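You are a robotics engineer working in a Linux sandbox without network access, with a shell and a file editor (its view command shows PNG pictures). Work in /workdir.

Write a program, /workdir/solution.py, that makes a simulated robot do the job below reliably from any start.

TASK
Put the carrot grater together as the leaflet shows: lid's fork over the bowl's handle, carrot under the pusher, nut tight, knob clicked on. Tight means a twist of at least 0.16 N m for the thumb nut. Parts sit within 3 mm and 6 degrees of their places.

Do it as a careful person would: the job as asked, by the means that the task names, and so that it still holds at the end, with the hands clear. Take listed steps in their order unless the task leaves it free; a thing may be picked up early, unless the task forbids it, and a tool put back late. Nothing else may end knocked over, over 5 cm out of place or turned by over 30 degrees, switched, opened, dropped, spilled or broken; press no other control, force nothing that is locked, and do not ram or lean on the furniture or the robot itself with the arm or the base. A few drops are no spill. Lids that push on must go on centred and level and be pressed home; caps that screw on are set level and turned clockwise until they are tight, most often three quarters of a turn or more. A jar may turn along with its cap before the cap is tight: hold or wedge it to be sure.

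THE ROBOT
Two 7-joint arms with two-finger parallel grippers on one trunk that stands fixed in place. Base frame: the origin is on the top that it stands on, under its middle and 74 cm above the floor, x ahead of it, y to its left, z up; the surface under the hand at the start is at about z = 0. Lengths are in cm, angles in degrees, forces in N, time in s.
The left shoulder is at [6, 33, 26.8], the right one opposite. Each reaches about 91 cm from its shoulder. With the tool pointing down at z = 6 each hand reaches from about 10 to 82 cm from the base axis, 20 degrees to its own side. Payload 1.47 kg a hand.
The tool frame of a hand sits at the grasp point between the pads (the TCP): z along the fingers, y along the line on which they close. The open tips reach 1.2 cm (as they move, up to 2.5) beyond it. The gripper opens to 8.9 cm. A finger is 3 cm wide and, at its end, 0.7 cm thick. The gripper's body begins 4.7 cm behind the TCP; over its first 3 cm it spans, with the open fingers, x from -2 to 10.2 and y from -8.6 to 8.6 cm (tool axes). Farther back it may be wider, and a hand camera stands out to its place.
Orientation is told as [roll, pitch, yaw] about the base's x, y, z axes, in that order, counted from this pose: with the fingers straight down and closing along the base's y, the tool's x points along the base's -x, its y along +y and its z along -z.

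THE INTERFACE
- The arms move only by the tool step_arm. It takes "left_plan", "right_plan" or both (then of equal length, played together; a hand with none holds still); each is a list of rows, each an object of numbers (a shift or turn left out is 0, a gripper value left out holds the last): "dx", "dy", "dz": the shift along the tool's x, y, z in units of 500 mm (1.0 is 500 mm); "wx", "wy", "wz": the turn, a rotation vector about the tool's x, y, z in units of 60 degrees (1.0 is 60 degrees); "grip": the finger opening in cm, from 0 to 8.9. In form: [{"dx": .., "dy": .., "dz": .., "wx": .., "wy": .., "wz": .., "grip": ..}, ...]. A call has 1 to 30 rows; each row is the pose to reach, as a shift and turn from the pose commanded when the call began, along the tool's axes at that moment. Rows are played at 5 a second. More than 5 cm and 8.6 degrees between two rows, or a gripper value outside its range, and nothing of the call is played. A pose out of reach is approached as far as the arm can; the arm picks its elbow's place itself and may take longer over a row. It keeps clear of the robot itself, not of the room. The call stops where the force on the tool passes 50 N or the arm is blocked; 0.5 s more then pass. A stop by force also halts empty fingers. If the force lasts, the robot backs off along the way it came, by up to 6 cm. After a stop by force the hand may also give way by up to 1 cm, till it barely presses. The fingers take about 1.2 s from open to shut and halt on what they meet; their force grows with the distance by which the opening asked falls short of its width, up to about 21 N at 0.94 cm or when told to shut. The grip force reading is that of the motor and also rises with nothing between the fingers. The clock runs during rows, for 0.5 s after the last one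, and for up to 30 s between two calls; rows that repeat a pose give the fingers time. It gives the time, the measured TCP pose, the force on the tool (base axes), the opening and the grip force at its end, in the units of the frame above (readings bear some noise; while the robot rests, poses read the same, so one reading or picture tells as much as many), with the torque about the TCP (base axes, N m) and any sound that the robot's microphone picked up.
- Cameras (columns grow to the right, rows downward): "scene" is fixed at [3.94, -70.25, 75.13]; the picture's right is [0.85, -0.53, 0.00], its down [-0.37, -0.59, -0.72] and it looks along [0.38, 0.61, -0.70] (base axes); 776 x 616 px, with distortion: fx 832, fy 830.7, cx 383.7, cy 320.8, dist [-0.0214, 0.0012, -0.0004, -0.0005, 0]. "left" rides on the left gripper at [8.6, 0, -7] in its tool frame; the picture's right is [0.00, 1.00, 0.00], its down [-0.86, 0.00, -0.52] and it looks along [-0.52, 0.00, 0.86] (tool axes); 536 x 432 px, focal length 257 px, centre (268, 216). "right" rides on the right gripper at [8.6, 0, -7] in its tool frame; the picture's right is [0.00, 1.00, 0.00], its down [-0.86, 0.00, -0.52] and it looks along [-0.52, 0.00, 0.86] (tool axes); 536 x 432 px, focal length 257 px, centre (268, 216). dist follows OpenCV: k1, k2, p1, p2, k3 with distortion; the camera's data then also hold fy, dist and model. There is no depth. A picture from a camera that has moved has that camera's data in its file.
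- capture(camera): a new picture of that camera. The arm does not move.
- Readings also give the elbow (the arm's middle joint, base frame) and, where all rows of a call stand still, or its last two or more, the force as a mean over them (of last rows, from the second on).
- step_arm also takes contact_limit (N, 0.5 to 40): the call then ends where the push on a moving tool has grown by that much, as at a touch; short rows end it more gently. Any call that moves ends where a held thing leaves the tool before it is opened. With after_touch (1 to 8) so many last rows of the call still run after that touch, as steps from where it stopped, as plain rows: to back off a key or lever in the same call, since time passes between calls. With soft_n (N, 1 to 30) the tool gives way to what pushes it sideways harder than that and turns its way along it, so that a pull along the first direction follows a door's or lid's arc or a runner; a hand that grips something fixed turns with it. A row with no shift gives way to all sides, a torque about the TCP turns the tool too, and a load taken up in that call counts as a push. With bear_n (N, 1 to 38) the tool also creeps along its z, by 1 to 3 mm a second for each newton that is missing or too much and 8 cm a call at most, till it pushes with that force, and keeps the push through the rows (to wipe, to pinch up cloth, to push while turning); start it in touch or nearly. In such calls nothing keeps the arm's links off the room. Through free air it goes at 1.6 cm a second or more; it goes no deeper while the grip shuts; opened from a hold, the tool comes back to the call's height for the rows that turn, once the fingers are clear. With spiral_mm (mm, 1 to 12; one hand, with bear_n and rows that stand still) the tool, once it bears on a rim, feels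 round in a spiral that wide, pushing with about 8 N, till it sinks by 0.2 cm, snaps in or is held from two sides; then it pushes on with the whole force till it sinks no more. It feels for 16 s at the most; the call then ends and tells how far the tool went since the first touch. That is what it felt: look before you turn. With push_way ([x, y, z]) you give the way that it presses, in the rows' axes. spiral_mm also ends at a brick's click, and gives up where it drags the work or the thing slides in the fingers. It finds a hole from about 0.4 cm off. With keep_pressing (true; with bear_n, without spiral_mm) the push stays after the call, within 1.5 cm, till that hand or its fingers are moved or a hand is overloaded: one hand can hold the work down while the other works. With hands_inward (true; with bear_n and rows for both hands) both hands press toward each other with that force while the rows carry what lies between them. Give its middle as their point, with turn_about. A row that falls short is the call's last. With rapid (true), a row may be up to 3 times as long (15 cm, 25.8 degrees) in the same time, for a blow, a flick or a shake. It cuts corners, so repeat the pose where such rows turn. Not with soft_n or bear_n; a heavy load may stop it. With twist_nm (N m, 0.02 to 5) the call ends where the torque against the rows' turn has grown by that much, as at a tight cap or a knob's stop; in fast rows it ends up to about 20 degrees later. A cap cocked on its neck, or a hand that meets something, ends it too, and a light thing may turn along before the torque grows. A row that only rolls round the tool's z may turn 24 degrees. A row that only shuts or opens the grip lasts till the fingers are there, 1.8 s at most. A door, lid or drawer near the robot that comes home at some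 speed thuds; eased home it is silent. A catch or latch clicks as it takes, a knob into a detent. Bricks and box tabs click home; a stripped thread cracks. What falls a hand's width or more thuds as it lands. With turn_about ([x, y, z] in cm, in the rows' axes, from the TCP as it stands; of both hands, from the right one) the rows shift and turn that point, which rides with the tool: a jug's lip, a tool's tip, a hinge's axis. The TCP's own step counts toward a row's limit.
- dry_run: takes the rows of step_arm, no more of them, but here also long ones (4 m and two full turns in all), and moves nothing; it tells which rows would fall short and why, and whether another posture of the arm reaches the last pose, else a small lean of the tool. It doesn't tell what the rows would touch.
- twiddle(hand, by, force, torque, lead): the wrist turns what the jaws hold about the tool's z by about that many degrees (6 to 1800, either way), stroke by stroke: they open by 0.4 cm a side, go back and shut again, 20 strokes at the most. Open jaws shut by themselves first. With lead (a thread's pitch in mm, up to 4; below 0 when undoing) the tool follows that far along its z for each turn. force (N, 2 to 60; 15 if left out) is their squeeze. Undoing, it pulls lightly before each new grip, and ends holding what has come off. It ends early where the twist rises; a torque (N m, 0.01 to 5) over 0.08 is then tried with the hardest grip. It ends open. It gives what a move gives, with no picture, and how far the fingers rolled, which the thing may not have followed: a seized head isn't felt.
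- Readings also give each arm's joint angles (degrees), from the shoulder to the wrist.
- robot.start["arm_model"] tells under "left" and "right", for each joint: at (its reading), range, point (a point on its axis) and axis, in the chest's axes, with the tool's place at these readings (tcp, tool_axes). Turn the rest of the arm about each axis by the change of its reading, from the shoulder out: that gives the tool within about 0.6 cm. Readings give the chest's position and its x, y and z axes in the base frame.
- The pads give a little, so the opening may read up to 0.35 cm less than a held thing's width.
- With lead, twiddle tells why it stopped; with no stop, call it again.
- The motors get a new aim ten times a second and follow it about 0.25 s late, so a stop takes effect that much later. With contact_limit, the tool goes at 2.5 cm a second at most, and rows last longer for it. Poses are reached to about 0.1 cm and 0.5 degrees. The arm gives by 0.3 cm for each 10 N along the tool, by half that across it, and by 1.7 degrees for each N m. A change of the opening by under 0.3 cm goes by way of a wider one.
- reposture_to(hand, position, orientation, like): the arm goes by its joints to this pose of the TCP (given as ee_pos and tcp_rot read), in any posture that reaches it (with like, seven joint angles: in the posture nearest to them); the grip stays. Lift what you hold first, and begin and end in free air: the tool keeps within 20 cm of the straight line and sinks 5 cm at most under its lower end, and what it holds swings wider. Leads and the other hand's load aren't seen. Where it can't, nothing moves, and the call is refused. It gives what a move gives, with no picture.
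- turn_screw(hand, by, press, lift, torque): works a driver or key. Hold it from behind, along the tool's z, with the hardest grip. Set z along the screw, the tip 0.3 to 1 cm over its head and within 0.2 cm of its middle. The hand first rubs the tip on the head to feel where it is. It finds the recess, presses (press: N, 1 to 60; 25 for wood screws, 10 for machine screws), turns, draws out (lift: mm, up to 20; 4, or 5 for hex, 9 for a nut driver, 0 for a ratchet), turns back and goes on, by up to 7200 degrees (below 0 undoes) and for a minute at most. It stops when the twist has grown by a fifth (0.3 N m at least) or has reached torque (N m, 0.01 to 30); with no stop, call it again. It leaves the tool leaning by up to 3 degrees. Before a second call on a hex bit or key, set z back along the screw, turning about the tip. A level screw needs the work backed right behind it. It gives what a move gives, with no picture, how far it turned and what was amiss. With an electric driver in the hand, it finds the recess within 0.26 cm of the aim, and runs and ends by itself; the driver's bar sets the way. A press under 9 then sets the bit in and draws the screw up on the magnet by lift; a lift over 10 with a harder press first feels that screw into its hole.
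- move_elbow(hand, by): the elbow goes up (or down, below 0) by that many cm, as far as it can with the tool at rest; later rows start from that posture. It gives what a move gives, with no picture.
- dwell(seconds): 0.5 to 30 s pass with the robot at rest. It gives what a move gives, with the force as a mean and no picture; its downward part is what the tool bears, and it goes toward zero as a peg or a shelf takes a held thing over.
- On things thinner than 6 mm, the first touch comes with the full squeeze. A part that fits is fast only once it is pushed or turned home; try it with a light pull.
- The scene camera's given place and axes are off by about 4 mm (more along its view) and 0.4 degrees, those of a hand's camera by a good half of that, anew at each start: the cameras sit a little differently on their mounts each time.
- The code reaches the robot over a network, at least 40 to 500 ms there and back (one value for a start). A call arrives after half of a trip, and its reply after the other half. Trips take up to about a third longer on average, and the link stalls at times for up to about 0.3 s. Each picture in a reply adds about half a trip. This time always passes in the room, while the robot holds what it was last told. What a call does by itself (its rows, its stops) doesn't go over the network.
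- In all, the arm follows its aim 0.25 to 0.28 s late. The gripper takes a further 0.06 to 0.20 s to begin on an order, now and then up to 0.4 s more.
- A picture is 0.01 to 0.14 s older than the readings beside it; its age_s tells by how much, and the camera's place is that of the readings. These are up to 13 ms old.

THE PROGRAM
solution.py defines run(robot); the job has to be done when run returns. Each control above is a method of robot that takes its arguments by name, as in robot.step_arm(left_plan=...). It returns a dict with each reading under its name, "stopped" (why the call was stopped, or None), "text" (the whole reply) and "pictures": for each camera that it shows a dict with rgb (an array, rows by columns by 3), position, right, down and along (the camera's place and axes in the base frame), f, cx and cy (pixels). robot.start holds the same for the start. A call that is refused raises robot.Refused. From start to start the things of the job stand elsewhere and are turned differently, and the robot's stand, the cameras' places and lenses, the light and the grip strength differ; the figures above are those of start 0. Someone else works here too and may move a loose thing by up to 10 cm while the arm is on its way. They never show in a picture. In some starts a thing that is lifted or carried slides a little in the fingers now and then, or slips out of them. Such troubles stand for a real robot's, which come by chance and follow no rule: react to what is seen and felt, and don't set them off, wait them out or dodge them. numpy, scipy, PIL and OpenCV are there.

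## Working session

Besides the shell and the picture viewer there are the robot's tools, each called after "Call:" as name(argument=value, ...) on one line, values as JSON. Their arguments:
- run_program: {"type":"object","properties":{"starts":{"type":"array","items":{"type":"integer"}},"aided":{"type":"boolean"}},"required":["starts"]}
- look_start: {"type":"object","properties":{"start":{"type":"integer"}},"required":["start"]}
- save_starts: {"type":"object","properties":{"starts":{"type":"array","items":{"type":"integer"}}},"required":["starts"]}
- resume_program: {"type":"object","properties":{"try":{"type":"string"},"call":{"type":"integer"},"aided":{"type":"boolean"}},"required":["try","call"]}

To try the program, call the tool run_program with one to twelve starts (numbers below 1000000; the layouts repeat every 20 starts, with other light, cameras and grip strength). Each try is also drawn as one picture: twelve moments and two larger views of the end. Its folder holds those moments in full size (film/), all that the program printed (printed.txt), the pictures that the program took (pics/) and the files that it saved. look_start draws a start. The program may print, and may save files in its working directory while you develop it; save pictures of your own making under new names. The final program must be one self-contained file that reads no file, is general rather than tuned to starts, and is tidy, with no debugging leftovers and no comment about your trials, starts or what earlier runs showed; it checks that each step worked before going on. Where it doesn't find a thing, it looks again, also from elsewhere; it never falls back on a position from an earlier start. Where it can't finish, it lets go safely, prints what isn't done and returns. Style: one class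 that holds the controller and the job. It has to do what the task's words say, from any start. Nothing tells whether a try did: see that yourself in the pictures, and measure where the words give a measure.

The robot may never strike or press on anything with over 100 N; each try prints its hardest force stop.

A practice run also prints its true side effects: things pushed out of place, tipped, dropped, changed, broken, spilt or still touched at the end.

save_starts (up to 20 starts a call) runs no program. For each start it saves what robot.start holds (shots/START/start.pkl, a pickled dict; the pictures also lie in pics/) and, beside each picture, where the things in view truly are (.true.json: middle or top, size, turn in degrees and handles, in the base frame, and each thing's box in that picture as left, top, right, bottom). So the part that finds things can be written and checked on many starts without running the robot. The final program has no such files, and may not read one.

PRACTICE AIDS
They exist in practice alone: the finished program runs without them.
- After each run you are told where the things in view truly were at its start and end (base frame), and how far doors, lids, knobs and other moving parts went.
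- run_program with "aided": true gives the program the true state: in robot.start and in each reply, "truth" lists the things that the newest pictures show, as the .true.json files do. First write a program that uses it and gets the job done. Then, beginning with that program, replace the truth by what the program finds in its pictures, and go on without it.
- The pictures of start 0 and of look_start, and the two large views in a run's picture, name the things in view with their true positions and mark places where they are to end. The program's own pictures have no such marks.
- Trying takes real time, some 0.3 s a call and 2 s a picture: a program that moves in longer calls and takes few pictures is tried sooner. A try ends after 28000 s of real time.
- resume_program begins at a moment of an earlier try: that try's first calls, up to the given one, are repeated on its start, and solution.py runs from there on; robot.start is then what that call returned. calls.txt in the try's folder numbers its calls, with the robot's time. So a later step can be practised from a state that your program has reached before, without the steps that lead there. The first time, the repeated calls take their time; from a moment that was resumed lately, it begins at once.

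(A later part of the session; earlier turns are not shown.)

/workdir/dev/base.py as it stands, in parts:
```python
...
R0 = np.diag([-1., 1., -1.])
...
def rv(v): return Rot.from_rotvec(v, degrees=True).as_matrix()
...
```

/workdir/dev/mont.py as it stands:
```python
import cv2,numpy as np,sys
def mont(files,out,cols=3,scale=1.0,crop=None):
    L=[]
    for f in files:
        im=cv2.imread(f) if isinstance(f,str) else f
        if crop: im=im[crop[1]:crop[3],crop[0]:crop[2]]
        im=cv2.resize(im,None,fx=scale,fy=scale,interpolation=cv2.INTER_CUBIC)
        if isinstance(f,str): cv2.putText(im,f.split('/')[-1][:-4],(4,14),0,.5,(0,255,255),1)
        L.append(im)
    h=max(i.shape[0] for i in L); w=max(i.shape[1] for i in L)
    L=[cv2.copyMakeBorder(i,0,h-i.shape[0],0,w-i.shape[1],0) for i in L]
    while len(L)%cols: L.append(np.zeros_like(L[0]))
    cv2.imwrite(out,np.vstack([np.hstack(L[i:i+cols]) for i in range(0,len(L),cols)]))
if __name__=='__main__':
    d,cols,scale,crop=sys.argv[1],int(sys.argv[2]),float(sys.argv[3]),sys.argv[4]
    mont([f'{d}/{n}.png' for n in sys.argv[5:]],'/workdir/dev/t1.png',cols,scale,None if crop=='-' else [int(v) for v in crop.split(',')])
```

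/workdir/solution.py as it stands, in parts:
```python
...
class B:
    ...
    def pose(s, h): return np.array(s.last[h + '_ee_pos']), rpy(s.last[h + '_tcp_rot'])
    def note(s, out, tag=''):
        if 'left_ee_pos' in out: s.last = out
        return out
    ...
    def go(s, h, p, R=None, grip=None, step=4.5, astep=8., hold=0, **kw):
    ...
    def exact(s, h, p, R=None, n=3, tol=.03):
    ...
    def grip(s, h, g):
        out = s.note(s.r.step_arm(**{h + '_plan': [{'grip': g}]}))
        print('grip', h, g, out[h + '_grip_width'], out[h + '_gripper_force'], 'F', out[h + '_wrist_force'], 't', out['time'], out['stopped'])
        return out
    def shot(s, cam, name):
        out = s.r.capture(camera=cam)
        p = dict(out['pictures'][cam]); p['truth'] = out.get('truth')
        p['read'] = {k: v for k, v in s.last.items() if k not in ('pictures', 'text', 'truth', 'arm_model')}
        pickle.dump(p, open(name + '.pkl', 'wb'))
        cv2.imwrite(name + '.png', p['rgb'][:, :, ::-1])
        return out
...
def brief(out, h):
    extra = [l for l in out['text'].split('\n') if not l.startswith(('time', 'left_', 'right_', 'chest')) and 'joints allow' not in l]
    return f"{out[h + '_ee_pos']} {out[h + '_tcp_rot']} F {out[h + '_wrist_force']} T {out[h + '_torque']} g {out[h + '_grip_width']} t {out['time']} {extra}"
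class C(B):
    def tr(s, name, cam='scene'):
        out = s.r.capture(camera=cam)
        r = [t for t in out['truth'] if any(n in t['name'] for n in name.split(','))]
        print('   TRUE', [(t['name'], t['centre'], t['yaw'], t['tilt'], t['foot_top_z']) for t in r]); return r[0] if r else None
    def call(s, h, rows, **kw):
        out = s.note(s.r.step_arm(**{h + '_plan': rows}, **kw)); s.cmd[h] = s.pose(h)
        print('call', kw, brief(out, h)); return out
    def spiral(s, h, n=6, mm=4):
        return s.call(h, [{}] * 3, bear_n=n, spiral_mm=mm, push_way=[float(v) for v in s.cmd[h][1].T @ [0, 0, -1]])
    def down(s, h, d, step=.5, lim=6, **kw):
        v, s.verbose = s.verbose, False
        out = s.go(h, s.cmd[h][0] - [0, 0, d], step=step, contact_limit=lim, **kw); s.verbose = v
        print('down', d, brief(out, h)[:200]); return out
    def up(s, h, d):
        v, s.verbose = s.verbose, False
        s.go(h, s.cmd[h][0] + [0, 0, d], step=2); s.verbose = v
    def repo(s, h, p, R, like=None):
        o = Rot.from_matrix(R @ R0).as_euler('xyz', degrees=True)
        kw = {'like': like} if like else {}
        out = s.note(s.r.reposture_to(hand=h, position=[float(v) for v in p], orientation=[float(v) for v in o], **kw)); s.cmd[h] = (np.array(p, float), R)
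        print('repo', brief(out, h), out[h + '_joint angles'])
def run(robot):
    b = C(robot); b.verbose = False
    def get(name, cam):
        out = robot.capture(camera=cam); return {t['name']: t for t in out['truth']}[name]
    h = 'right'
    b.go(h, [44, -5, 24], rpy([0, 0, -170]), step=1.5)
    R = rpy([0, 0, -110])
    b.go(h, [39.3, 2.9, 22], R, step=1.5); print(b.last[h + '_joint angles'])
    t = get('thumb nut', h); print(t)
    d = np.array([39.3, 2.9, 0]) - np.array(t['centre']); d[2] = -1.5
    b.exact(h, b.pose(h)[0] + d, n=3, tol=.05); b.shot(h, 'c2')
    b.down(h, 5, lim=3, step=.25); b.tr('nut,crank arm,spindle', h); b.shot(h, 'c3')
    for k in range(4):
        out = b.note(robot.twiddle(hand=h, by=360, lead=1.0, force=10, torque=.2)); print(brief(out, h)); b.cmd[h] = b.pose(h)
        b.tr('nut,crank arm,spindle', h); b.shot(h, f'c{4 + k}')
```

```bash
cd /workdir; grep -n twiddle runs/015_start0/calls.txt | head -1; cat > dev/kin.py <<'E'
class Kin:
    def __init__(s, m, chest=(0, 0, 26.8)):
        s.at = np.array(m['at']); s.lo, s.hi = np.array(m['range']).T
        s.pt = np.array(m['point']) + chest; s.ax = np.array(m['axis']); s.ax /= np.linalg.norm(s.ax, axis=1)[:, None]
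        s.tcp = np.array(m['tcp']) + chest; s.R = np.array(m['tool_axes']).T
    def fk(s, q):
        R, t = np.eye(3), np.zeros(3); P, A = [], []
        Rs = Rot.from_rotvec(s.ax * np.radians(np.array(q) - s.at)[:, None]).as_matrix()
        for i in range(7):
            P.append(R @ s.pt[i] + t); A.append(R @ s.ax[i])
            t = t + R @ (s.pt[i] - Rs[i] @ s.pt[i]); R = R @ Rs[i]
        return R @ s.tcp + t, R @ s.R, np.array(P), np.array(A)
    def ik(s, p, R, q, n=80):
        q = np.array(q, float)
        for i in range(n):
            c, C, P, A = s.fk(q)
            e = np.r_[(p - c) / 30, Rot.from_matrix(R @ C.T).as_rotvec()]
            J = np.vstack([np.cross(A, c - P).T / 30, A.T, [0, 0, .05, 0, 0, 0, 0]])
            d = np.linalg.solve(J.T @ J + 1e-3 * np.eye(7), J.T @ np.r_[e, -.05 * np.radians(q[2])])
            q += np.degrees(d / max(1, np.abs(d).max() / .4))
        q[6] = (q[6] + 180) % 360 - 180
        return q, np.linalg.norm(e)
def tool(heading, tilt):
    """camera side toward heading (deg); tilt>0: the tool leans toward the camera side (camera low)"""
    return rv([0, 0, heading + 180]) @ rv([0, -tilt, 0]) @ R0
E
cat dev/base.py dev/kin.py > dev/all.py; cat > dev/k1.py <<'E'
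from all import *
am=pickle.load(open('shots/0/start.pkl','rb'))['arm_model']
K={h:Kin(am[h]) for h in am}
print(K['right'].fk([-59.2, -21.3, 98.4, 112.4, 23.0, 66.2, -39.7])[:2])
for by in (-17,3,8):
  for tilt in (50,60,70):
    R=tool(-90,tilt); p=np.array([39.3,by-5.5,15.2])-R[:,2]*2
    print(by,tilt,*[np.round(x,1) for x in K['right'].ik(p,R,[20,-10,0,120,0,70,0])])
for hd in (0,45,90,135,180,225,270,315):
    print(hd,*[np.round(x,1) for x in K['left'].ik(np.array([39.3,3,19]),tool(hd,0),[20,-10,0,120,0,70,0])])
E
cd dev; python3 k1.py; cd ..; python3 dev/k1.py 2>/dev/null || PYTHONPATH=dev python3 dev/k1.py
```

```text
193:193 313.2 s twiddle
(array([39.33592727,  2.91235835, 21.8164723 ]), array([[ 3.45833860e-01,  9.38295729e-01,  4.78866847e-04],
       [ 9.38294268e-01, -3.45832301e-01, -2.01584628e-03],
       [-1.72581233e-03,  1.14650592e-03, -9.99997864e-01]]))
-17 50 [-13.  -10.4  -0.  148.   53.1  69.   44.7] 0.0
-17 60 [-18.3  -3.6  -0.  146.2  57.7  76.6  36.3] 0.0
-17 70 [-22.6   4.3   0.  143.9  60.7  84.2  29.2] 0.0
3 50 [ 25.4  -6.9  -0.  146.2  76.1  45.5  55.8] 0.0
3 60 [ 19.9  -3.6  -0.  147.3  85.9  54.7  43. ] 0.0
3 70 [ 14.6   1.7   0.  147.8  91.9  65.5  32.7] 0.0
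8 50 [ 33.3  -2.6   0.  141.7  80.9  40.4  57.5] 0.0
8 60 [ 2.840e+01 -1.000e-01  0.000e+00  1.434e+02  9.230e+01  4.970e+01
  4.370e+01] 0.0
8 70 [ 23.4   4.3   0.  144.5  99.3  61.   32.9] 0.0
0 [ 42.   -1.6   0.  125.3  -0.   56.3  42. ] 0.0
45 [ 42.   -1.6  -0.  125.3  -0.   56.3  87. ] 0.0
90 [ 42.   -1.6  -0.  125.3  -0.   56.3 132. ] 0.0
135 [ 42.   -1.6  -0.  125.3  -0.   56.3 177. ] 0.0
180 [  42.    -1.6    0.   125.3   -0.    56.3 -138. ] 0.0
225 [ 42.   -1.6   0.  125.3  -0.   56.3 -93. ] 0.0
270 [ 42.   -1.6  -0.  125.3  -0.   56.3 -48. ] 0.0
315 [ 42.   -1.6   0.  125.3  -0.   56.3  -3. ] 0.0Traceback (most recent call last):
  File "/workdir/dev/k1.py", line 2, in <module>
    am=pickle.load(open('shots/0/start.pkl','rb'))['arm_model']
                   ~~~~^^^^^^^^^^^^^^^^^^^^^^^^^^
FileNotFoundError: [Errno 2] No such file or directory: 'shots/0/start.pkl'
```

```bash
cd /workdir; cat dev/all.py > solution.py; cat >> solution.py <<'E'
def run(robot):
    b = C(robot); b.verbose = False
    h = 'right'
    b.grip(h, 4); b.up(h, 8)
    b.go(h, [39, -20, 30])
    R = tool(-90, 60); p = np.array([39.3, 2.9 - 5.3, 15.1]) - R[:, 2] * 2.2
    b.repo(h, p + [0, -8, 6], R, [20, -4, 0, 147, 86, 55, 43])
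    b.go(h, p + [0, -4, 0], R, grip=2.4); b.shot(h, 'e0')
    b.go(h, p, R, step=1, contact_limit=4); b.shot(h, 'e1'); b.tr('nut,crank arm,spindle', h)
    h = 'left'
    b.repo(h, [39.3, 2.9, 27], tool(60, 0), [42, -2, 0, 125, 0, 56, 102])
    b.go(h, [39.3, 2.9, 19.4], grip=4, step=1); b.exact(h, [39.3, 2.9, 19.2], tol=.06); b.shot(h, 'e2')
    for k in range(10):
        b.grip(h, 0)
        p, R = b.cmd[h]
        rows = [{'wz': 20 * (i + 1) / 60, 'dz': .1 / 50 * (i + 1) / 6} for i in range(6)]
        out = b.call(h, rows, twist_nm=.2)
        b.tr('nut,crank arm,spindle', 'right')
        if k % 3 == 0: b.shot('right', f'f{k}')
        b.grip(h, 3.6)
        if out['stopped']: break
        b.go(h, [39.3, 2.9, 19.2 - .05 * k], R, astep=8)
E
```

```text
(no output)
```

Call:
resume_program(try="015_start0", call=192, aided=true)

```text
start 0: the program ran to its end; ended at 393 s after 67 calls; force stops 0; side effects: gr crank is still touched; picture: runs/016_start0/film.png
truly, at the start (base frame, cm): drive spindle middle [52.2, 33.5, 8.7], turned 103.0 degrees; grating disc middle [41.7, -26.9, 1.8], turned -39.0 degrees; grater lid middle [25.4, 27.6, 3.7], turned 84.0 degrees; carrot piece middle [17.2, -26.6, 1.3], turned 88.0 degrees; food pusher middle [24.1, 3.8, 3.2], turned -155.0 degrees; crank arm middle [22.9, -9.0, 2.3], turned 55.0 degrees; thumb nut middle [50.5, -2.7, 1.7], turned 158.0 degrees; crank knob middle [25.2, -30.8, 1.5], turned 59.0 degrees; grater bowl middle [39.2, 1.6, 4.3], turned -90.0 degrees; grater board middle [37.2, 3.0, 1.9], turned -90.0 degrees; leaflet middle [64.2, 3.0, 13.3], turned -90.0 degrees
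truly, at the end (base frame, cm): drive spindle middle [39.3, 2.9, 9.5], turned -9.0 degrees; grating disc middle [39.3, 2.9, 6.6], turned -5.0 degrees; grater lid middle [39.3, 2.2, 9.1], turned -90.0 degrees; carrot piece middle [17.2, -26.6, 1.3], turned 88.0 degrees; food pusher middle [24.2, 3.8, 3.2], turned -155.0 degrees; crank arm middle [39.1, 0.1, 15.9], turned -94.0 degrees; thumb nut middle [39.3, 2.9, 17.0], turned 162.0 degrees; crank knob middle [25.2, -30.8, 1.5], turned 59.0 degrees; grater bowl middle [39.3, 1.5, 4.3], turned -90.0 degrees; grater board middle [37.3, 3.0, 1.9], turned -90.0 degrees; leaflet middle [64.2, 3.0, 13.3], turned -90.0 degrees
40.4 None
grip left 0 2.54 21.5 F [0.0, 0.5, 0.1] t 345.4 None
call {'twist_nm': 0.2} [39.33, 2.96, 18.99] [0.1, 0.0, 120.5] F [0.6, -2.0, -0.2] T [-0.01, -0.07, 0.04] g 2.54 t 347.2 []
   TRUE [('drive spindle', [39.3, 3.0, 9.5], -9.0, 1, [1.8, 17.3]), ('crank arm', [39.0, 0.4, 16.0], -94.0, 1, [14.6, 17.3]), ('thumb nut', [39.2, 3.1, 17.2], 39.0, 1, [16.5, 17.9])]
grip left 3.6 3.56 0.1 F [0.1, 0.3, 0.6] t 348.3 None
grip left 0 2.42 20.7 F [0.3, -0.5, -0.3] t 353.3 None
call {'twist_nm': 0.2} [39.27, 2.92, 18.87] [-0.1, 0.1, 120.0] F [1.0, 0.5, 0.0] T [0.01, -0.17, 0.01] g 2.42 t 355.2 []
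   TRUE [('drive spindle', [39.2, 2.9, 9.5], -9.0, 1, [1.8, 17.2]), ('crank arm', [39.0, 0.3, 15.9], -94.0, 1, [14.6, 17.3]), ('thumb nut', [39.2, 3.0, 17.2], -80.0, 1, [16.4, 17.9])]
grip left 3.6 3.56 0.0 F [-0.1, 0.5, -1.0] t 356.5 None
grip left 0 2.57 20.5 F [-0.2, 0.5, 0.7] t 361.5 None
call {'twist_nm': 0.2} [39.33, 2.87, 18.79] [-0.1, 0.1, 120.3] F [0.7, -0.5, -0.4] T [-0.01, 0.0, 0.0] g 2.57 t 363.3 []
   TRUE [('drive spindle', [39.3, 2.9, 9.5], -10.0, 0, [1.8, 17.2]), ('crank arm', [39.1, 0.2, 15.9], -94.0, 0, [14.6, 17.2]), ('thumb nut', [39.3, 2.9, 17.1], 160.0, 0, [16.4, 17.8])]
grip left 3.6 3.59 0.0 F [0.0, 0.0, 1.2] t 364.7 None
grip left 0 2.58 20.7 F [0.2, 0.0, -0.2] t 369.7 None
call {'twist_nm': 0.2} [39.27, 2.93, 18.86] [0.0, -0.1, 119.8] F [1.8, -0.1, -0.1] T [0.12, -0.16, 0.05] g 2.58 t 371.7 []
   TRUE [('drive spindle', [39.3, 2.9, 9.5], -10.0, 0, [1.8, 17.2]), ('crank arm', [39.1, 0.2, 15.9], -94.0, 0, [14.6, 17.2]), ('thumb nut', [39.2, 3.0, 17.1], 41.0, 0, [16.4, 17.8])]
grip left 3.6 3.58 0.0 F [0.8, 0.2, 0.0] t 373.0 None
grip left 0 2.47 20.6 F [-0.2, 0.2, 0.5] t 378.1 None
call {'twist_nm': 0.2} [39.36, 2.94, 18.8] [0.3, -0.1, 120.1] F [0.0, 0.2, 3.1] T [0.04, 0.07, 0.02] g 2.47 t 379.9 []
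   TRUE [('drive spindle', [39.3, 2.9, 9.5], -10.0, 0, [1.8, 17.2]), ('crank arm', [39.1, 0.2, 15.9], -95.0, 0, [14.6, 17.2]), ('thumb nut', [39.4, 2.9, 17.0], -79.0, 0, [16.3, 17.8])]
grip left 3.6 3.56 0.0 F [0.2, -0.3, -0.5] t 381.2 None
grip left 0 2.59 20.7 F [0.8, -0.4, -0.4] t 386.0 None
call {'twist_nm': 0.2} [39.23, 2.91, 18.65] [0.0, 0.3, 120.0] F [-0.1, -0.8, 2.4] T [-0.01, 0.12, 0.03] g 2.59 t 387.8 []
   TRUE [('drive spindle', [39.3, 2.9, 9.5], -10.0, 0, [1.8, 17.2]), ('crank arm', [39.1, 0.2, 15.9], -94.0, 0, [14.6, 17.2]), ('thumb nut', [39.2, 2.9, 17.0], 162.0, 0, [16.3, 17.7])]
grip left 3.6 3.58 0.0 F [0.2, -0.2, -0.4] t 389.2 None
```

```bash
cd /workdir; head -28 runs/016_start0/printed.txt | cut -c1-250 | grep -v ^grip;  tail -4 runs/016_start0/calls.txt | tr '\n' ';'; python3 dev/mont.py runs/016_start0 4 1.5 118,110,418,430 e0 e2 f0 f9
```

```text
repo [39.26, -12.28, 22.13] [0.3, -60.2, 89.7] F [0.1, 1.6, 0.0] T [0.0, 0.03, 0.02] g 3.99 t 301.3 [] [9.0, -15.7, -5.2, 149.1, 68.6, 66.4, 52.2]
   TRUE [('drive spindle', [39.3, 2.9, 9.5], 0.0, 0, [1.8, 17.2]), ('crank arm', [39.3, 0.1, 15.8], -90.0, 4, [14.2, 17.3]), ('thumb nut', [39.3, 2.9, 17.3], -84.0, 0, [16.6, 18.0])]
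repo [39.24, 2.85, 26.96] [-0.1, 0.1, -120.1] F [0.8, 0.2, -0.2] T [0.03, 0.01, -0.04] g 5.97 t 308.1 [] [36.8, -5.3, 5.3, 116.0, 0.5, 69.4, 101.7]
   exact [ 0.1  -0.07  0.16] [ 0.05  0.09 -0.1 ]
   exact [-0.03  0.    0.04] [ 0.   0.  -0.1]
   exact end [-0.03  0.    0.04] [ 0.   0.  -0.1]
call {'twist_nm': 0.2} [39.27, 2.94, 19.22] [-0.2, 0.1, 120.0] F [-0.9, -0.9, 2.9] T [0.01, -0.02, 0.05] g 2.55 t 314.6 []
   TRUE [('drive spindle', [39.3, 2.9, 9.5], -9.0, 1, [1.8, 17.2]), ('crank arm', [39.1, 0.2, 15.9], -94.0, 0, [14.6, 17.3]), ('thumb nut', [39.3, 3.0, 17.3], 156.0, 1, [16.6, 18.0])]
call {'twist_nm': 0.2} [39.34, 2.95, 19.13] [0.0, 0.0, 120.0] F [-0.8, -0.3, 2.8] T [0.08, -0.07, 0.05] g 2.54 t 322.8 []
   TRUE [('drive spindle', [39.3, 2.9, 9.5], -10.0, 1, [1.8, 17.2]), ('crank arm', [39.1, 0.2, 15.9], -95.0, 1, [14.6, 17.3]), ('thumb nut', [39.4, 3.0, 17.3], 37.0, 1, [16.6, 18.0])]
call {'twist_nm': 0.2} [39.22, 2.87, 18.98] [-0.3, 0.2, 120.3] F [0.8, 0.5, 0.6] T [0.08, -0.05, 0.03] g 2.43 t 330.6 []
   TRUE [('drive spindle', [39.3, 2.9, 9.5], -9.0, 0, [1.8, 17.2]), ('crank arm', [39.1, 0.1, 15.9], -94.0, 0, [14.6, 17.2]), ('thumb nut', [39.2, 2.9, 17.3], -82.0, 0, [16.5, 18.0])]
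call {'twist_nm': 0.2} [39.28, 2.84, 18.98] [0.0, 0.3, 119.8] F [1.1, 0.6, 2.3] T [0.15, -0.2, 0.01] g 2.58 t 339.0 []
   TRUE [('drive spindle', [39.3, 2.9, 9.5], -10.0, 1, [1.8, 17.2]), ('crank arm', [39.0, 0.2, 15.9], -94.0, 1, [14.6, 17.3]), ('thumb nut', [39.2, 3.0, 17.2], 158.0, 1, [16.5, 17.9])]
call {'twist_nm': 0.2} [39.33, 2.96, 18.99] [0.1, 0.0, 120.5] F [0.6, -2.0, -0.2] T [-0.01, -0.07, 0.04] g 2.54 t 347.2 []
   TRUE [('drive spindle', [39.3, 3.0, 9.5], -9.0, 1, [1.8, 17.3]), ('crank arm', [39.0, 0.4, 16.0], -94.0, 1, [14.6, 17.3]), ('thumb nut', [39.2, 3.1, 17.2], 39.0, 1, [16.5, 17.9])]
256 387.9 s capture;257 387.9 s capture;258 389.2 s step_arm;259 393.0 s step_arm;
```

View /workdir/dev/t1.png

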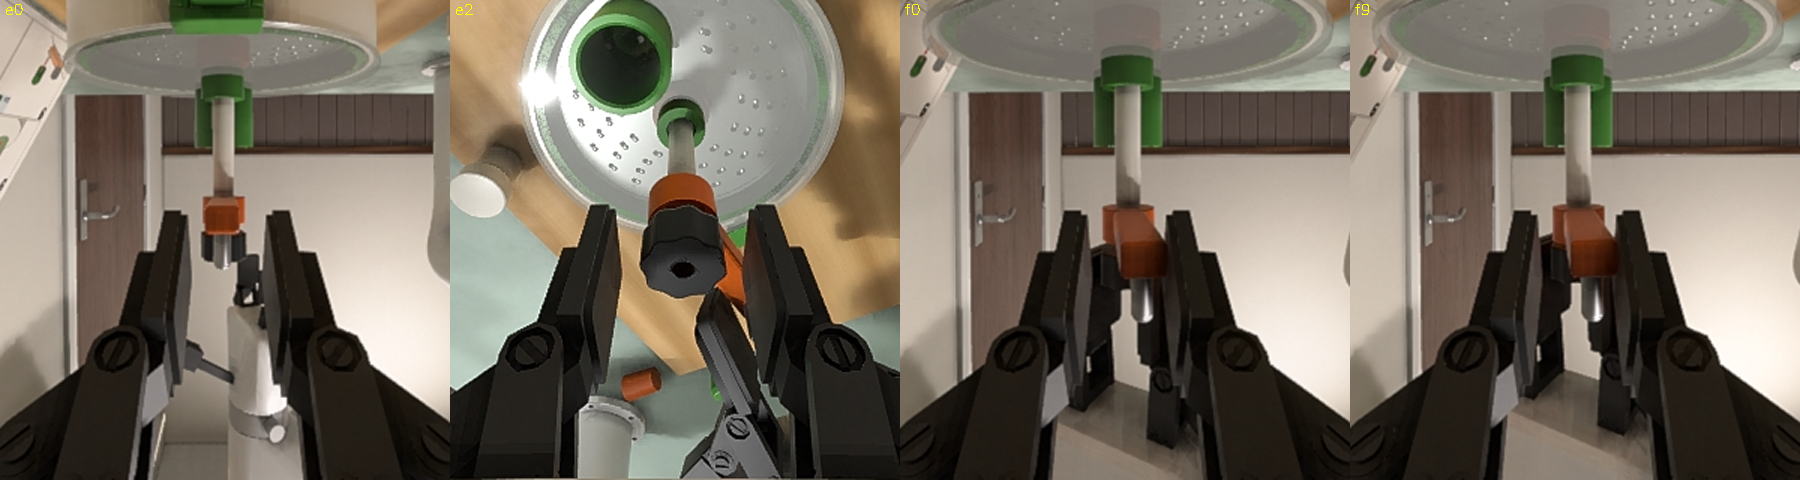

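```bash
cd /workdir; cat dev/all.py > solution.py; cat >> solution.py <<'E'
def run(robot):
    b = C(robot); b.verbose = False
    h = 'left'
    for k in range(3):
        out = b.note(robot.twiddle(hand=h, by=1080, lead=1.0, force=15, torque=.22)); print(brief(out, h), out[h + '_joint angles'], out['stopped']); b.cmd[h] = b.pose(h)
        b.tr('nut,crank arm,spindle,bowl', 'right')
        if out.get('fingers rolled', 0) < 1000: break
    b.shot('right', 'g0')
    b.grip(h, 0)
    for k in range(8):
        b.call(h, [{'wz': 3 / 60}, {'wz': 3 / 60}, {'wz': 3 / 60}, {'wz': 3 / 60}]); print('   R', b.last['right_wrist_force'], b.last['right_torque'])
        b.tr('nut,crank arm,spindle', 'right')
        if abs(b.last['left_torque'][2]) > .25: break
E
```

```text
(no output)
```

Call:
resume_program(try="016_start0", call=259, aided=true)

```text
start 0: the program ran to its end; ended at 477 s after 20 calls; force stops 0; side effects: gr crank is still touched; gr nut is still touched; picture: runs/017_start0/film.png
truly, at the start (base frame, cm): drive spindle middle [52.2, 33.5, 8.7], turned 103.0 degrees; grating disc middle [41.7, -26.9, 1.8], turned -39.0 degrees; grater lid middle [25.4, 27.6, 3.7], turned 84.0 degrees; carrot piece middle [17.2, -26.6, 1.3], turned 88.0 degrees; food pusher middle [24.1, 3.8, 3.2], turned -155.0 degrees; crank arm middle [22.9, -9.0, 2.3], turned 55.0 degrees; thumb nut middle [50.5, -2.7, 1.7], turned 158.0 degrees; crank knob middle [25.2, -30.8, 1.5], turned 59.0 degrees; grater bowl middle [39.2, 1.6, 4.3], turned -90.0 degrees; grater board middle [37.2, 3.0, 1.9], turned -90.0 degrees; leaflet middle [64.2, 3.0, 13.3], turned -90.0 degrees
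truly, at the end (base frame, cm): drive spindle middle [39.4, 2.8, 9.5], turned -13.0 degrees; grating disc middle [39.4, 2.8, 6.6], turned -9.0 degrees; grater lid middle [39.4, 2.1, 9.1], turned -89.0 degrees; carrot piece middle [17.2, -26.6, 1.3], turned 88.0 degrees; food pusher middle [24.2, 3.8, 3.2], turned -155.0 degrees; crank arm middle [39.1, 0.1, 15.9], turned -97.0 degrees; thumb nut middle [39.5, 2.8, 16.7], turned -146.0 degrees; crank knob middle [25.2, -30.8, 1.5], turned 59.0 degrees; grater bowl middle [39.3, 1.5, 4.3], turned -90.0 degrees; grater board middle [37.3, 3.0, 1.9], turned -90.0 degrees; leaflet middle [64.2, 3.0, 13.3], turned -90.0 degrees
spindle', [39.4, 2.8, 9.5], -12.0, 0, [1.8, 17.2]), ('crank arm', [39.1, 0.1, 15.9], -96.0, 0, [14.6, 17.2]), ('thumb nut', [39.4, 2.8, 16.7], -125.0, 0, [16.0, 17.4])]
call {} [39.48, 2.61, 18.32] [0.3, 0.5, 118.6] F [2.3, -1.6, -0.7] T [-0.02, -0.03, 0.2] g 2.39 t 467.7 []
   R [-3.6, 1.8, 0.7] [0.02, 0.07, 0.01]
   TRUE [('drive spindle', [39.4, 2.9, 9.5], -12.0, 0, [1.8, 17.2]), ('crank arm', [39.0, 0.1, 15.9], -97.0, 0, [14.6, 17.2]), ('thumb nut', [39.4, 2.9, 16.7], -128.0, 0, [16.0, 17.4])]
call {} [39.51, 2.59, 18.32] [0.4, 0.4, 115.6] F [2.5, -1.5, -1.4] T [-0.04, 0.09, 0.21] g 2.39 t 469.2 []
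   R [-3.7, 0.8, 0.7] [0.02, 0.05, 0.04]
   TRUE [('drive spindle', [39.4, 2.9, 9.5], -13.0, 0, [1.8, 17.2]), ('crank arm', [39.0, 0.1, 15.9], -97.0, 0, [14.6, 17.2]), ('thumb nut', [39.4, 2.9, 16.7], -131.0, 0, [16.0, 17.4])]
call {} [39.53, 2.53, 18.35] [0.3, 0.4, 112.6] F [2.1, 0.5, 0.0] T [0.02, -0.03, 0.18] g 2.39 t 470.7 []
   R [-3.5, 0.0, 0.6] [0.01, 0.04, 0.02]
   TRUE [('drive spindle', [39.4, 2.8, 9.5], -13.0, 0, [1.8, 17.2]), ('crank arm', [39.1, 0.1, 15.9], -97.0, 0, [14.6, 17.2]), ('thumb nut', [39.4, 2.8, 16.7], -134.0, 0, [16.0, 17.4])]
call {} [39.5, 2.55, 18.35] [0.2, 0.5, 109.5] F [2.3, -0.9, 2.0] T [-0.02, -0.02, 0.18] g 2.39 t 472.2 []
   R [-3.3, 0.7, 0.6] [-0.02, 0.07, 0.04]
   TRUE [('drive spindle', [39.4, 2.8, 9.5], -13.0, 0, [1.8, 17.2]), ('crank arm', [39.1, 0.1, 15.9], -97.0, 0, [14.6, 17.2]), ('thumb nut', [39.4, 2.8, 16.7], -137.0, 0, [16.0, 17.4])]
call {} [39.52, 2.55, 18.35] [0.3, 0.5, 106.5] F [1.7, 0.0, 0.1] T [0.01, 0.06, 0.19] g 2.39 t 473.7 []
   R [-3.6, 0.9, 1.3] [-0.03, 0.04, 0.0]
   TRUE [('drive spindle', [39.4, 2.8, 9.5], -13.0, 0, [1.8, 17.2]), ('crank arm', [39.1, 0.1, 15.9], -97.0, 0, [14.6, 17.2]), ('thumb nut', [39.4, 2.8, 16.7], -140.0, 0, [16.0, 17.4])]
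call {} [39.55, 2.54, 18.35] [0.4, 0.4, 103.9] F [1.3, 0.7, -0.3] T [0.0, 0.03, 0.18] g 2.39 t 475.2 []
   R [-2.5, 0.6, 0.7] [0.0, 0.05, -0.03]
   TRUE [('drive spindle', [39.4, 2.8, 9.5], -13.0, 1, [1.8, 17.2]), ('crank arm', [39.1, 0.1, 15.9], -98.0, 1, [14.6, 17.2]), ('thumb nut', [39.5, 2.8, 16.7], -143.0, 1, [16.0, 17.5])]
call {} [39.51, 2.52, 18.35] [0.3, 0.4, 100.6] F [1.0, -2.1, -0.1] T [-0.12, 0.12, 0.16] g 2.39 t 476.7 []
   R [-2.4, 0.7, -0.5] [-0.01, 0.0, 0.01]
   TRUE [('drive spindle', [39.4, 2.8, 9.5], -13.0, 0, [1.8, 17.2]), ('crank arm', [39.1, 0.1, 15.9], -97.0, 0, [14.6, 17.2]), ('thumb nut', [39.5, 2.8, 16.7], -146.0, 0, [16.0, 17.5])]
```

```bash
cd /workdir; head -9 runs/017_start0/printed.txt | cut -c1-450;  tail -4 runs/017_start0/calls.txt | tr '\n' ';'; cat dev/all.py > solution.py; cat >> solution.py <<'E'
def run(robot):
    b = C(robot); b.verbose = False
    h = 'left'
    for k in range(3):
        rows = [{'wz': 4 * (i + 1) / 60} for i in range(10)]
        b.call(h, rows + rows[-1:] * 3); print('   R', b.last['right_wrist_force'])
        b.tr('nut,crank arm,spindle', 'right')
    b.grip(h, 4); b.up(h, 8); b.go(h, [35, 30, 30])
    h = 'right'
    b.go(h, b.cmd[h][0] + [0, -5, 0]); b.tr('nut,crank arm,spindle', 'right'); b.shot(h, 'h0')
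    b.go(h, b.cmd[h][0] + [0, -8, 10])
    t = b.tr('knob', 'scene'); c = np.array(t['centre'])
    R = tool(0, 0)
    b.repo(h, c + [0, 0, 20], R, [5, -60, 0, 160, 0, 80, 0])
    b.go(h, c + [0, 0, 9], R, grip=4, step=2); t = b.tr('knob', h); c = np.array(t['centre']); b.shot(h, 'h1')
    b.go(h, c + [0, 0, 2], R, step=1); b.exact(h, c + [0, 0, 1.8], n=1); b.grip(h, 0); b.shot(h, 'h2')
    b.go(h, c + [0, 0, 22], R, step=1.2)
    t = b.tr('crank arm', 'scene'); u = rv([0, 0, t['yaw']])[:, 0]; pin = np.array(t['centre']) + 3.25 * u; pin[2] = 22
    b.go(h, pin, R, step=1.5); t = b.tr('knob', h); d = pin - t['centre']; d[2] = -.8
    b.exact(h, b.pose(h)[0] + d, tol=.05); b.shot(h, 'h3')
    b.down(h, 4, step=.25, lim=4); b.tr('knob,crank arm', h)
    for k in range(6):
        b.call(h, [{'dz': .1 / 50}] * 3); b.tr('knob,crank arm', h)
E
```

```text
[39.48, 2.58, 18.32] [0.3, 0.4, 124.1] F [0.9, 0.5, -0.4] T [0.0, 0.01, 0.02] g 3.84 t 463.2 ['fingers rolled: 977.0', 'strokes: 8', 'stopped: the twist at the wrist rose to the torque asked for'] [22.2, -0.6, 19.8, 125.3, 0.7, 55.0, -14.3] the twist at the wrist rose to the torque asked for
   TRUE [('drive spindle', [39.3, 2.8, 9.5], -10.0, 0, [1.8, 17.2]), ('crank arm', [39.1, 0.1, 15.9], -94.0, 0, [14.6, 17.2]), ('thumb nut', [39.3, 2.8, 16.7], -123.0, 0, [16.0, 17.4]), ('grater bowl', [39.3, 1.5, 4.3], -90.0, 0, [1.0, 7.6])]
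grip left 0 2.39 21.0 F [-0.9, 0.2, 0.1] t 464.9 None
call {} [39.52, 2.58, 18.32] [0.3, 0.3, 121.6] F [2.1, -0.9, -0.1] T [0.06, 0.02, 0.18] g 2.39 t 466.2 []
   R [-2.5, 0.4, 1.3] [-0.01, 0.05, 0.02]
   TRUE [('drive spindle', [39.4, 2.8, 9.5], -12.0, 0, [1.8, 17.2]), ('crank arm', [39.1, 0.1, 15.9], -96.0, 0, [14.6, 17.2]), ('thumb nut', [39.4, 2.8, 16.7], -125.0, 0, [16.0, 17.4])]
call {} [39.48, 2.61, 18.32] [0.3, 0.5, 118.6] F [2.3, -1.6, -0.7] T [-0.02, -0.03, 0.2] g 2.39 t 467.7 []
   R [-3.6, 1.8, 0.7] [0.02, 0.07, 0.01]
   TRUE [('drive spindle', [39.4, 2.9, 9.5], -12.0, 0, [1.8, 17.2]), ('crank arm', [39.0, 0.1, 15.9], -97.0, 0, [14.6, 17.2]), ('thumb nut', [39.4, 2.9, 16.7], -128.0, 0, [16.0, 17.4])]
276 475.2 s step_arm;277 475.3 s capture;278 476.7 s step_arm;279 476.8 s capture;
```

Call:
resume_program(try="017_start0", call=278, aided=true)

```text
start 0: the program ran to its end; ended at 526 s after 44 calls; force stops 0; side effects: gr knob is still touched; picture: runs/018_start0/film.png
truly, at the start (base frame, cm): drive spindle middle [52.2, 33.5, 8.7], turned 103.0 degrees; grating disc middle [41.7, -26.9, 1.8], turned -39.0 degrees; grater lid middle [25.4, 27.6, 3.7], turned 84.0 degrees; carrot piece middle [17.2, -26.6, 1.3], turned 88.0 degrees; food pusher middle [24.1, 3.8, 3.2], turned -155.0 degrees; crank arm middle [22.9, -9.0, 2.3], turned 55.0 degrees; thumb nut middle [50.5, -2.7, 1.7], turned 158.0 degrees; crank knob middle [25.2, -30.8, 1.5], turned 59.0 degrees; grater bowl middle [39.2, 1.6, 4.3], turned -90.0 degrees; grater board middle [37.2, 3.0, 1.9], turned -90.0 degrees; leaflet middle [64.2, 3.0, 13.3], turned -90.0 degrees
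truly, at the end (base frame, cm): drive spindle middle [39.6, 2.9, 9.5], turned -14.0 degrees; grating disc middle [39.6, 2.9, 6.6], turned -10.0 degrees; grater lid middle [39.6, 2.2, 9.1], turned -91.0 degrees; carrot piece middle [17.2, -26.6, 1.3], turned 88.0 degrees; food pusher middle [24.2, 3.8, 3.2], turned -155.0 degrees; crank arm middle [39.1, 0.0, 15.8], turned -98.0 degrees; thumb nut middle [39.5, 2.7, 16.8], turned 125.0 degrees; crank knob middle [39.2, -3.0, 18.5], turned 60.0 degrees; grater bowl middle [39.6, 1.6, 4.3], turned -92.0 degrees; grater board middle [37.3, 3.0, 1.9], turned -90.0 degrees; leaflet middle [64.2, 3.0, 13.3], turned -90.0 degrees
]
   TRUE [('crank knob', [25.2, -30.8, 1.5], 59.0, 0, [0.0, 3.0])]
repo [25.21, -30.78, 21.48] [0.0, -0.1, 179.8] F [-0.3, 0.2, 0.4] T [-0.05, 0.0, -0.03] g 2.35 t 496.6 [] [4.1, -61.7, 2.0, 163.0, 1.8, 78.8, 4.8]
   TRUE [('crank knob', [25.2, -30.8, 1.5], 59.0, 0, [0.0, 3.0])]
   exact [-0.05 -0.01  0.24] [ 0.   0.2 -0.1]
   exact end [-0.06 -0.01  0.  ] [ 0.   0.1 -0.1]
grip right 0 2.35 21.3 F [0.4, 0.3, 0.6] t 504.0 None
   TRUE [('crank arm', [39.4, 0.2, 15.9], -97.0, 0, [14.6, 17.2])]
   TRUE [('crank knob', [39.0, -3.0, 20.3], 59.0, 0, [18.8, 21.8])]
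   exact [-0.    0.03  0.8 ] [-0.  -0.1 -0.1]
   exact [-0.17 -0.07 -0.06] [-0.  -0.1 -0.1]
   exact [ 0.02  0.08 -0.07] [-0.  -0.1 -0.1]
   exact end [ 0.03 -0.05  0.02] [0.3 0.3 0.4]
down 4 [39.25, -3.15, 20.47] [-0.3, -0.3, -179.6] F [0.3, -0.1, 1.1] T [-0.02, 0.01, -0.02] g 2.35 t 518.6 ["stopped in row 6 (right hand): the force on the tool changed by as much as was asked; the commande
   TRUE [('crank arm', [39.3, 0.2, 15.9], -97.0, 0, [14.6, 17.2]), ('crank knob', [39.3, -3.1, 18.7], 60.0, 0, [17.2, 20.2])]
call {} [39.16, -3.14, 20.45] [-0.3, -0.3, -179.6] F [-0.3, 0.3, 3.0] T [-0.04, 0.03, 0.01] g 2.35 t 519.9 []
   TRUE [('crank arm', [39.3, 0.2, 15.9], -97.0, 0, [14.6, 17.2]), ('crank knob', [39.2, -3.1, 18.7], 60.0, 0, [17.1, 20.2])]
call {} [39.15, -3.15, 20.44] [-0.3, -0.3, -179.6] F [-0.4, 0.1, 4.5] T [-0.01, -0.01, 0.02] g 2.35 t 521.1 []
   TRUE [('crank arm', [39.3, 0.1, 15.9], -97.0, 0, [14.5, 17.2]), ('crank knob', [39.2, -3.1, 18.6], 60.0, 0, [17.1, 20.2])]
call {} [39.19, -3.12, 20.41] [-0.3, -0.3, -179.6] F [-0.7, -2.5, 6.9] T [-0.04, 0.05, 0.0] g 2.35 t 522.4 []
   TRUE [('crank arm', [39.3, 0.1, 15.9], -97.0, 1, [14.5, 17.2]), ('crank knob', [39.3, -3.1, 18.6], 60.0, 0, [17.1, 20.1])]
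call {} [39.2, -3.08, 20.42] [-0.3, -0.3, -179.6] F [-0.1, -2.5, 6.4] T [-0.06, 0.03, 0.01] g 2.35 t 523.7 []
   TRUE [('crank arm', [39.3, 0.1, 15.9], -97.0, 1, [14.5, 17.2]), ('crank knob', [39.2, -3.1, 18.6], 60.0, 1, [17.1, 20.1])]
call {} [39.2, -3.0, 20.39] [-0.3, -0.3, -179.6] F [0.3, -2.2, 7.9] T [-0.07, 0.08, 0.0] g 2.35 t 525.0 []
   TRUE [('crank arm', [39.3, 0.1, 15.9], -97.0, 1, [14.5, 17.2]), ('crank knob', [39.3, -3.0, 18.6], 60.0, 1, [17.1, 20.1])]
call {} [39.23, -3.01, 20.27] [-0.3, -0.3, -179.6] F [0.4, -3.3, 10.1] T [-0.1, 0.05, -0.01] g 2.35 t 526.3 []
   TRUE [('crank arm', [39.1, 0.0, 15.8], -98.0, 1, [14.5, 17.2]), ('crank knob', [39.2, -3.0, 18.5], 60.0, 5, [16.9, 20.1])]
```

```bash
cd /workdir; head -22 runs/018_start0/printed.txt | cut -c1-250;  tail -3 runs/018_start0/calls.txt | tr '\n' ';'
```

```text
call {} [39.55, 2.6, 18.36] [0.1, 0.7, 60.7] F [-0.8, -1.4, 0.9] T [-0.01, 0.24, 0.22] g 2.44 t 479.9 []
   R [-2.6, 2.4, 1.2]
   TRUE [('drive spindle', [39.5, 2.9, 9.5], -14.0, 1, [1.8, 17.3]), ('crank arm', [39.3, 0.1, 15.9], -99.0, 1, [14.6, 17.2]), ('thumb nut', [39.7, 2.9, 16.7], 175.0, 1, [16.0, 17.5])]
call {} [39.53, 2.65, 18.34] [-0.1, 0.2, 20.8] F [-1.9, 3.0, 3.2] T [0.13, 0.07, 0.3] g 2.48 t 483.2 []
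   R [-4.6, -0.3, 0.2]
   TRUE [('drive spindle', [39.6, 2.8, 9.5], -17.0, 2, [1.8, 17.3]), ('crank arm', [39.3, 0.0, 15.9], -101.0, 2, [14.5, 17.2]), ('thumb nut', [39.8, 2.7, 16.7], 137.0, 2, [16.0, 17.5])]
call {} [39.55, 2.85, 18.32] [-0.3, 0.1, -19.4] F [-2.2, 4.6, 3.3] T [0.14, 0.03, 0.21] g 2.61 t 486.5 []
   R [-3.6, 0.8, -0.2]
   TRUE [('drive spindle', [39.9, 2.8, 9.6], -19.0, 3, [1.8, 17.4]), ('crank arm', [39.5, 0.0, 15.9], -103.0, 2, [14.5, 17.3]), ('thumb nut', [40.1, 2.6, 16.8], 120.0, 3, [16.0, 17.6])]
grip left 4 3.96 0.0 F [0.6, 0.2, -0.2] t 488.6 None
   TRUE [('drive spindle', [39.6, 2.9, 9.5], -13.0, 0, [1.8, 17.2]), ('crank arm', [39.4, 0.2, 15.9], -97.0, 0, [14.6, 17.2]), ('thumb nut', [39.7, 2.9, 16.7], 126.0, 0, [16.0, 17.5])]
   TRUE [('crank knob', [25.2, -30.8, 1.5], 59.0, 0, [0.0, 3.0])]
repo [25.21, -30.78, 21.48] [0.0, -0.1, 179.8] F [-0.3, 0.2, 0.4] T [-0.05, 0.0, -0.03] g 2.35 t 496.6 [] [4.1, -61.7, 2.0, 163.0, 1.8, 78.8, 4.8]
   TRUE [('crank knob', [25.2, -30.8, 1.5], 59.0, 0, [0.0, 3.0])]
   exact [-0.05 -0.01  0.24] [ 0.   0.2 -0.1]
   exact end [-0.06 -0.01  0.  ] [ 0.   0.1 -0.1]
grip right 0 2.35 21.3 F [0.4, 0.3, 0.6] t 504.0 None
   TRUE [('crank arm', [39.4, 0.2, 15.9], -97.0, 0, [14.6, 17.2])]
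   TRUE [('crank knob', [39.0, -3.0, 20.3], 59.0, 0, [18.8, 21.8])]
   exact [-0.    0.03  0.8 ] [-0.  -0.1 -0.1]
   exact [-0.17 -0.07 -0.06] [-0.  -0.1 -0.1]
   exact [ 0.02  0.08 -0.07] [-0.  -0.1 -0.1]
320 525.1 s capture;321 526.3 s step_arm;322 526.4 s capture;
```

```bash
cd /workdir; tail -16 runs/018_start0/calls.txt | head -4 | tr '\n' ';'; cat dev/all.py > solution.py; cat >> solution.py <<'E'
def run(robot):
    b = C(robot); b.verbose = False
    h = 'right'
    b.tr('knob,crank arm', h)
    b.spiral(h, 4, 3); b.tr('knob,crank arm,bowl', h)
    for k in range(10):
        out = b.call(h, [{'dz': .15 / 50}] * 3); b.tr('knob,crank arm', h)
        if 'click' in out['text']: print(out.keys()); break
    b.shot(h, 'k0')
E
```

```text
307 516.7 s step_arm;308 516.8 s capture;309 518.6 s step_arm;310 518.6 s capture;
```

Call:
resume_program(try="018_start0", call=309, aided=true)

```text
start 0: the program ran to its end; ended at 551 s after 24 calls; force stops 0; side effects: gr knob is still touched; picture: runs/019_start0/film.png
truly, at the start (base frame, cm): drive spindle middle [52.2, 33.5, 8.7], turned 103.0 degrees; grating disc middle [41.7, -26.9, 1.8], turned -39.0 degrees; grater lid middle [25.4, 27.6, 3.7], turned 84.0 degrees; carrot piece middle [17.2, -26.6, 1.3], turned 88.0 degrees; food pusher middle [24.1, 3.8, 3.2], turned -155.0 degrees; crank arm middle [22.9, -9.0, 2.3], turned 55.0 degrees; thumb nut middle [50.5, -2.7, 1.7], turned 158.0 degrees; crank knob middle [25.2, -30.8, 1.5], turned 59.0 degrees; grater bowl middle [39.2, 1.6, 4.3], turned -90.0 degrees; grater board middle [37.2, 3.0, 1.9], turned -90.0 degrees; leaflet middle [64.2, 3.0, 13.3], turned -90.0 degrees
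truly, at the end (base frame, cm): drive spindle middle [39.5, 2.8, 9.5], turned -30.0 degrees; grating disc middle [39.6, 2.9, 6.6], turned -27.0 degrees; grater lid middle [39.6, 2.2, 9.1], turned -91.0 degrees; carrot piece middle [17.2, -26.6, 1.3], turned 88.0 degrees; food pusher middle [24.2, 3.8, 3.2], turned -155.0 degrees; crank arm middle [38.3, 0.1, 15.8], turned -114.0 degrees; thumb nut middle [39.4, 2.6, 16.8], turned 109.0 degrees; crank knob middle [39.0, -2.7, 17.6], turned 66.0 degrees; grater bowl middle [39.6, 1.6, 4.3], turned -92.0 degrees; grater board middle [37.3, 3.0, 1.9], turned -90.0 degrees; leaflet middle [64.2, 3.0, 13.3], turned -90.0 degrees
.4, 17.3]), ('crank knob', [39.3, -2.9, 18.5], 59.0, 1, [17.0, 20.1]), ('grater bowl', [39.6, 1.6, 4.3], -92.0, 0, [1.0, 7.6])]
call {} [39.25, -2.93, 20.31] [0.0, -0.3, -179.5] F [-0.2, -1.3, 7.6] T [-0.01, 0.04, -0.01] g 2.33 t 539.4 []
   TRUE [('crank arm', [39.2, -0.1, 15.8], -98.0, 2, [14.4, 17.3]), ('crank knob', [39.3, -2.9, 18.5], 60.0, 1, [17.0, 20.0])]
call {} [39.26, -2.89, 20.29] [0.0, -0.3, -179.5] F [0.2, 0.7, 8.3] T [-0.05, 0.02, -0.02] g 2.33 t 540.7 []
   TRUE [('crank arm', [39.2, -0.1, 15.8], -99.0, 2, [14.4, 17.3]), ('crank knob', [39.3, -2.9, 18.5], 60.0, 2, [16.9, 20.0])]
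call {} [39.31, -2.9, 20.26] [-0.1, -0.3, -179.5] F [0.6, -1.3, 9.4] T [-0.1, 0.01, 0.0] g 2.33 t 542.0 []
   TRUE [('crank arm', [39.2, -0.1, 15.8], -99.0, 2, [14.4, 17.3]), ('crank knob', [39.3, -2.9, 18.5], 60.0, 3, [16.9, 20.1])]
call {} [39.36, -2.81, 20.21] [-0.1, -0.2, -179.5] F [0.2, -1.7, 11.7] T [-0.06, 0.06, -0.03] g 2.33 t 543.3 []
   TRUE [('crank arm', [39.1, -0.1, 15.8], -100.0, 2, [14.4, 17.3]), ('crank knob', [39.3, -2.8, 18.4], 60.0, 6, [16.8, 20.1])]
call {} [39.4, -2.73, 20.12] [-0.2, -0.2, -179.4] F [1.3, 0.3, 10.9] T [-0.07, 0.06, -0.01] g 2.33 t 544.6 []
   TRUE [('crank arm', [39.0, -0.1, 15.8], -101.0, 2, [14.4, 17.3]), ('crank knob', [39.3, -2.7, 18.4], 61.0, 10, [16.6, 20.1])]
call {} [39.49, -2.66, 19.9] [-0.3, -0.1, -179.4] F [1.6, 1.1, 11.6] T [-0.04, 0.1, 0.03] g 2.33 t 545.9 []
   TRUE [('crank arm', [38.9, -0.1, 15.8], -104.0, 2, [14.4, 17.3]), ('crank knob', [39.3, -2.6, 18.2], 63.0, 20, [16.3, 20.2])]
call {} [39.45, -2.65, 19.79] [-0.4, -0.2, -179.4] F [1.4, 1.3, 10.8] T [-0.01, 0.09, 0.0] g 2.33 t 547.2 []
   TRUE [('crank arm', [38.7, -0.1, 15.8], -106.0, 2, [14.4, 17.3]), ('crank knob', [39.2, -2.6, 18.1], 63.0, 23, [16.1, 20.2])]
call {} [39.43, -2.63, 19.58] [-0.3, -0.2, -179.4] F [1.7, 1.9, 8.6] T [0.02, 0.07, -0.02] g 2.33 t 548.5 []
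   TRUE [('crank arm', [38.6, 0.0, 15.8], -109.0, 2, [14.4, 17.3]), ('crank knob', [39.1, -2.6, 18.0], 64.0, 28, [15.9, 20.1])]
call {} [39.43, -2.68, 19.31] [-0.3, -0.2, -179.4] F [2.0, 2.3, 7.0] T [0.03, 0.08, -0.06] g 2.33 t 549.8 []
   TRUE [('crank arm', [38.4, 0.0, 15.8], -111.0, 2, [14.4, 17.3]), ('crank knob', [39.1, -2.7, 17.8], 65.0, 34, [15.6, 19.9])]
call {} [39.4, -2.71, 19.07] [-0.2, -0.3, -179.5] F [1.8, 2.3, 4.9] T [0.07, 0.07, -0.05] g 2.33 t 551.1 []
   TRUE [('crank arm', [38.3, 0.1, 15.8], -114.0, 2, [14.4, 17.3]), ('crank knob', [39.0, -2.7, 17.6], 66.0, 38, [15.4, 19.8])]
```

```bash
cd /workdir; head -12 runs/019_start0/printed.txt | cut -c1-300
```

```text
   TRUE [('crank arm', [39.3, 0.2, 15.9], -97.0, 0, [14.6, 17.2]), ('crank knob', [39.2, -3.1, 18.7], 60.0, 0, [17.2, 20.2])]
call {'bear_n': 4, 'spiral_mm': 3, 'push_way': [0.003490651415223732, -8.470329472543003e-22, 0.9999939076577904]} [39.27, -2.92, 20.34] [0.1, -0.4, 179.4] F [-0.9, -1.3, 3.7] T [-0.05, 0.05, -0.02] g 2.33 t 538.1 ['the right tool went since the first touch: [0.07, 0.14, -0.14]']
   TRUE [('crank arm', [39.3, -0.1, 15.8], -99.0, 2, [14.4, 17.3]), ('crank knob', [39.3, -2.9, 18.5], 59.0, 1, [17.0, 20.1]), ('grater bowl', [39.6, 1.6, 4.3], -92.0, 0, [1.0, 7.6])]
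call {} [39.25, -2.93, 20.31] [0.0, -0.3, -179.5] F [-0.2, -1.3, 7.6] T [-0.01, 0.04, -0.01] g 2.33 t 539.4 []
   TRUE [('crank arm', [39.2, -0.1, 15.8], -98.0, 2, [14.4, 17.3]), ('crank knob', [39.3, -2.9, 18.5], 60.0, 1, [17.0, 20.0])]
call {} [39.26, -2.89, 20.29] [0.0, -0.3, -179.5] F [0.2, 0.7, 8.3] T [-0.05, 0.02, -0.02] g 2.33 t 540.7 []
   TRUE [('crank arm', [39.2, -0.1, 15.8], -99.0, 2, [14.4, 17.3]), ('crank knob', [39.3, -2.9, 18.5], 60.0, 2, [16.9, 20.0])]
call {} [39.31, -2.9, 20.26] [-0.1, -0.3, -179.5] F [0.6, -1.3, 9.4] T [-0.1, 0.01, 0.0] g 2.33 t 542.0 []
   TRUE [('crank arm', [39.2, -0.1, 15.8], -99.0, 2, [14.4, 17.3]), ('crank knob', [39.3, -2.9, 18.5], 60.0, 3, [16.9, 20.1])]
call {} [39.36, -2.81, 20.21] [-0.1, -0.2, -179.5] F [0.2, -1.7, 11.7] T [-0.06, 0.06, -0.03] g 2.33 t 543.3 []
   TRUE [('crank arm', [39.1, -0.1, 15.8], -100.0, 2, [14.4, 17.3]), ('crank knob', [39.3, -2.8, 18.4], 60.0, 6, [16.8, 20.1])]
call {} [39.4, -2.73, 20.12] [-0.2, -0.2, -179.4] F [1.3, 0.3, 10.9] T [-0.07, 0.06, -0.01] g 2.33 t 544.6 []
```

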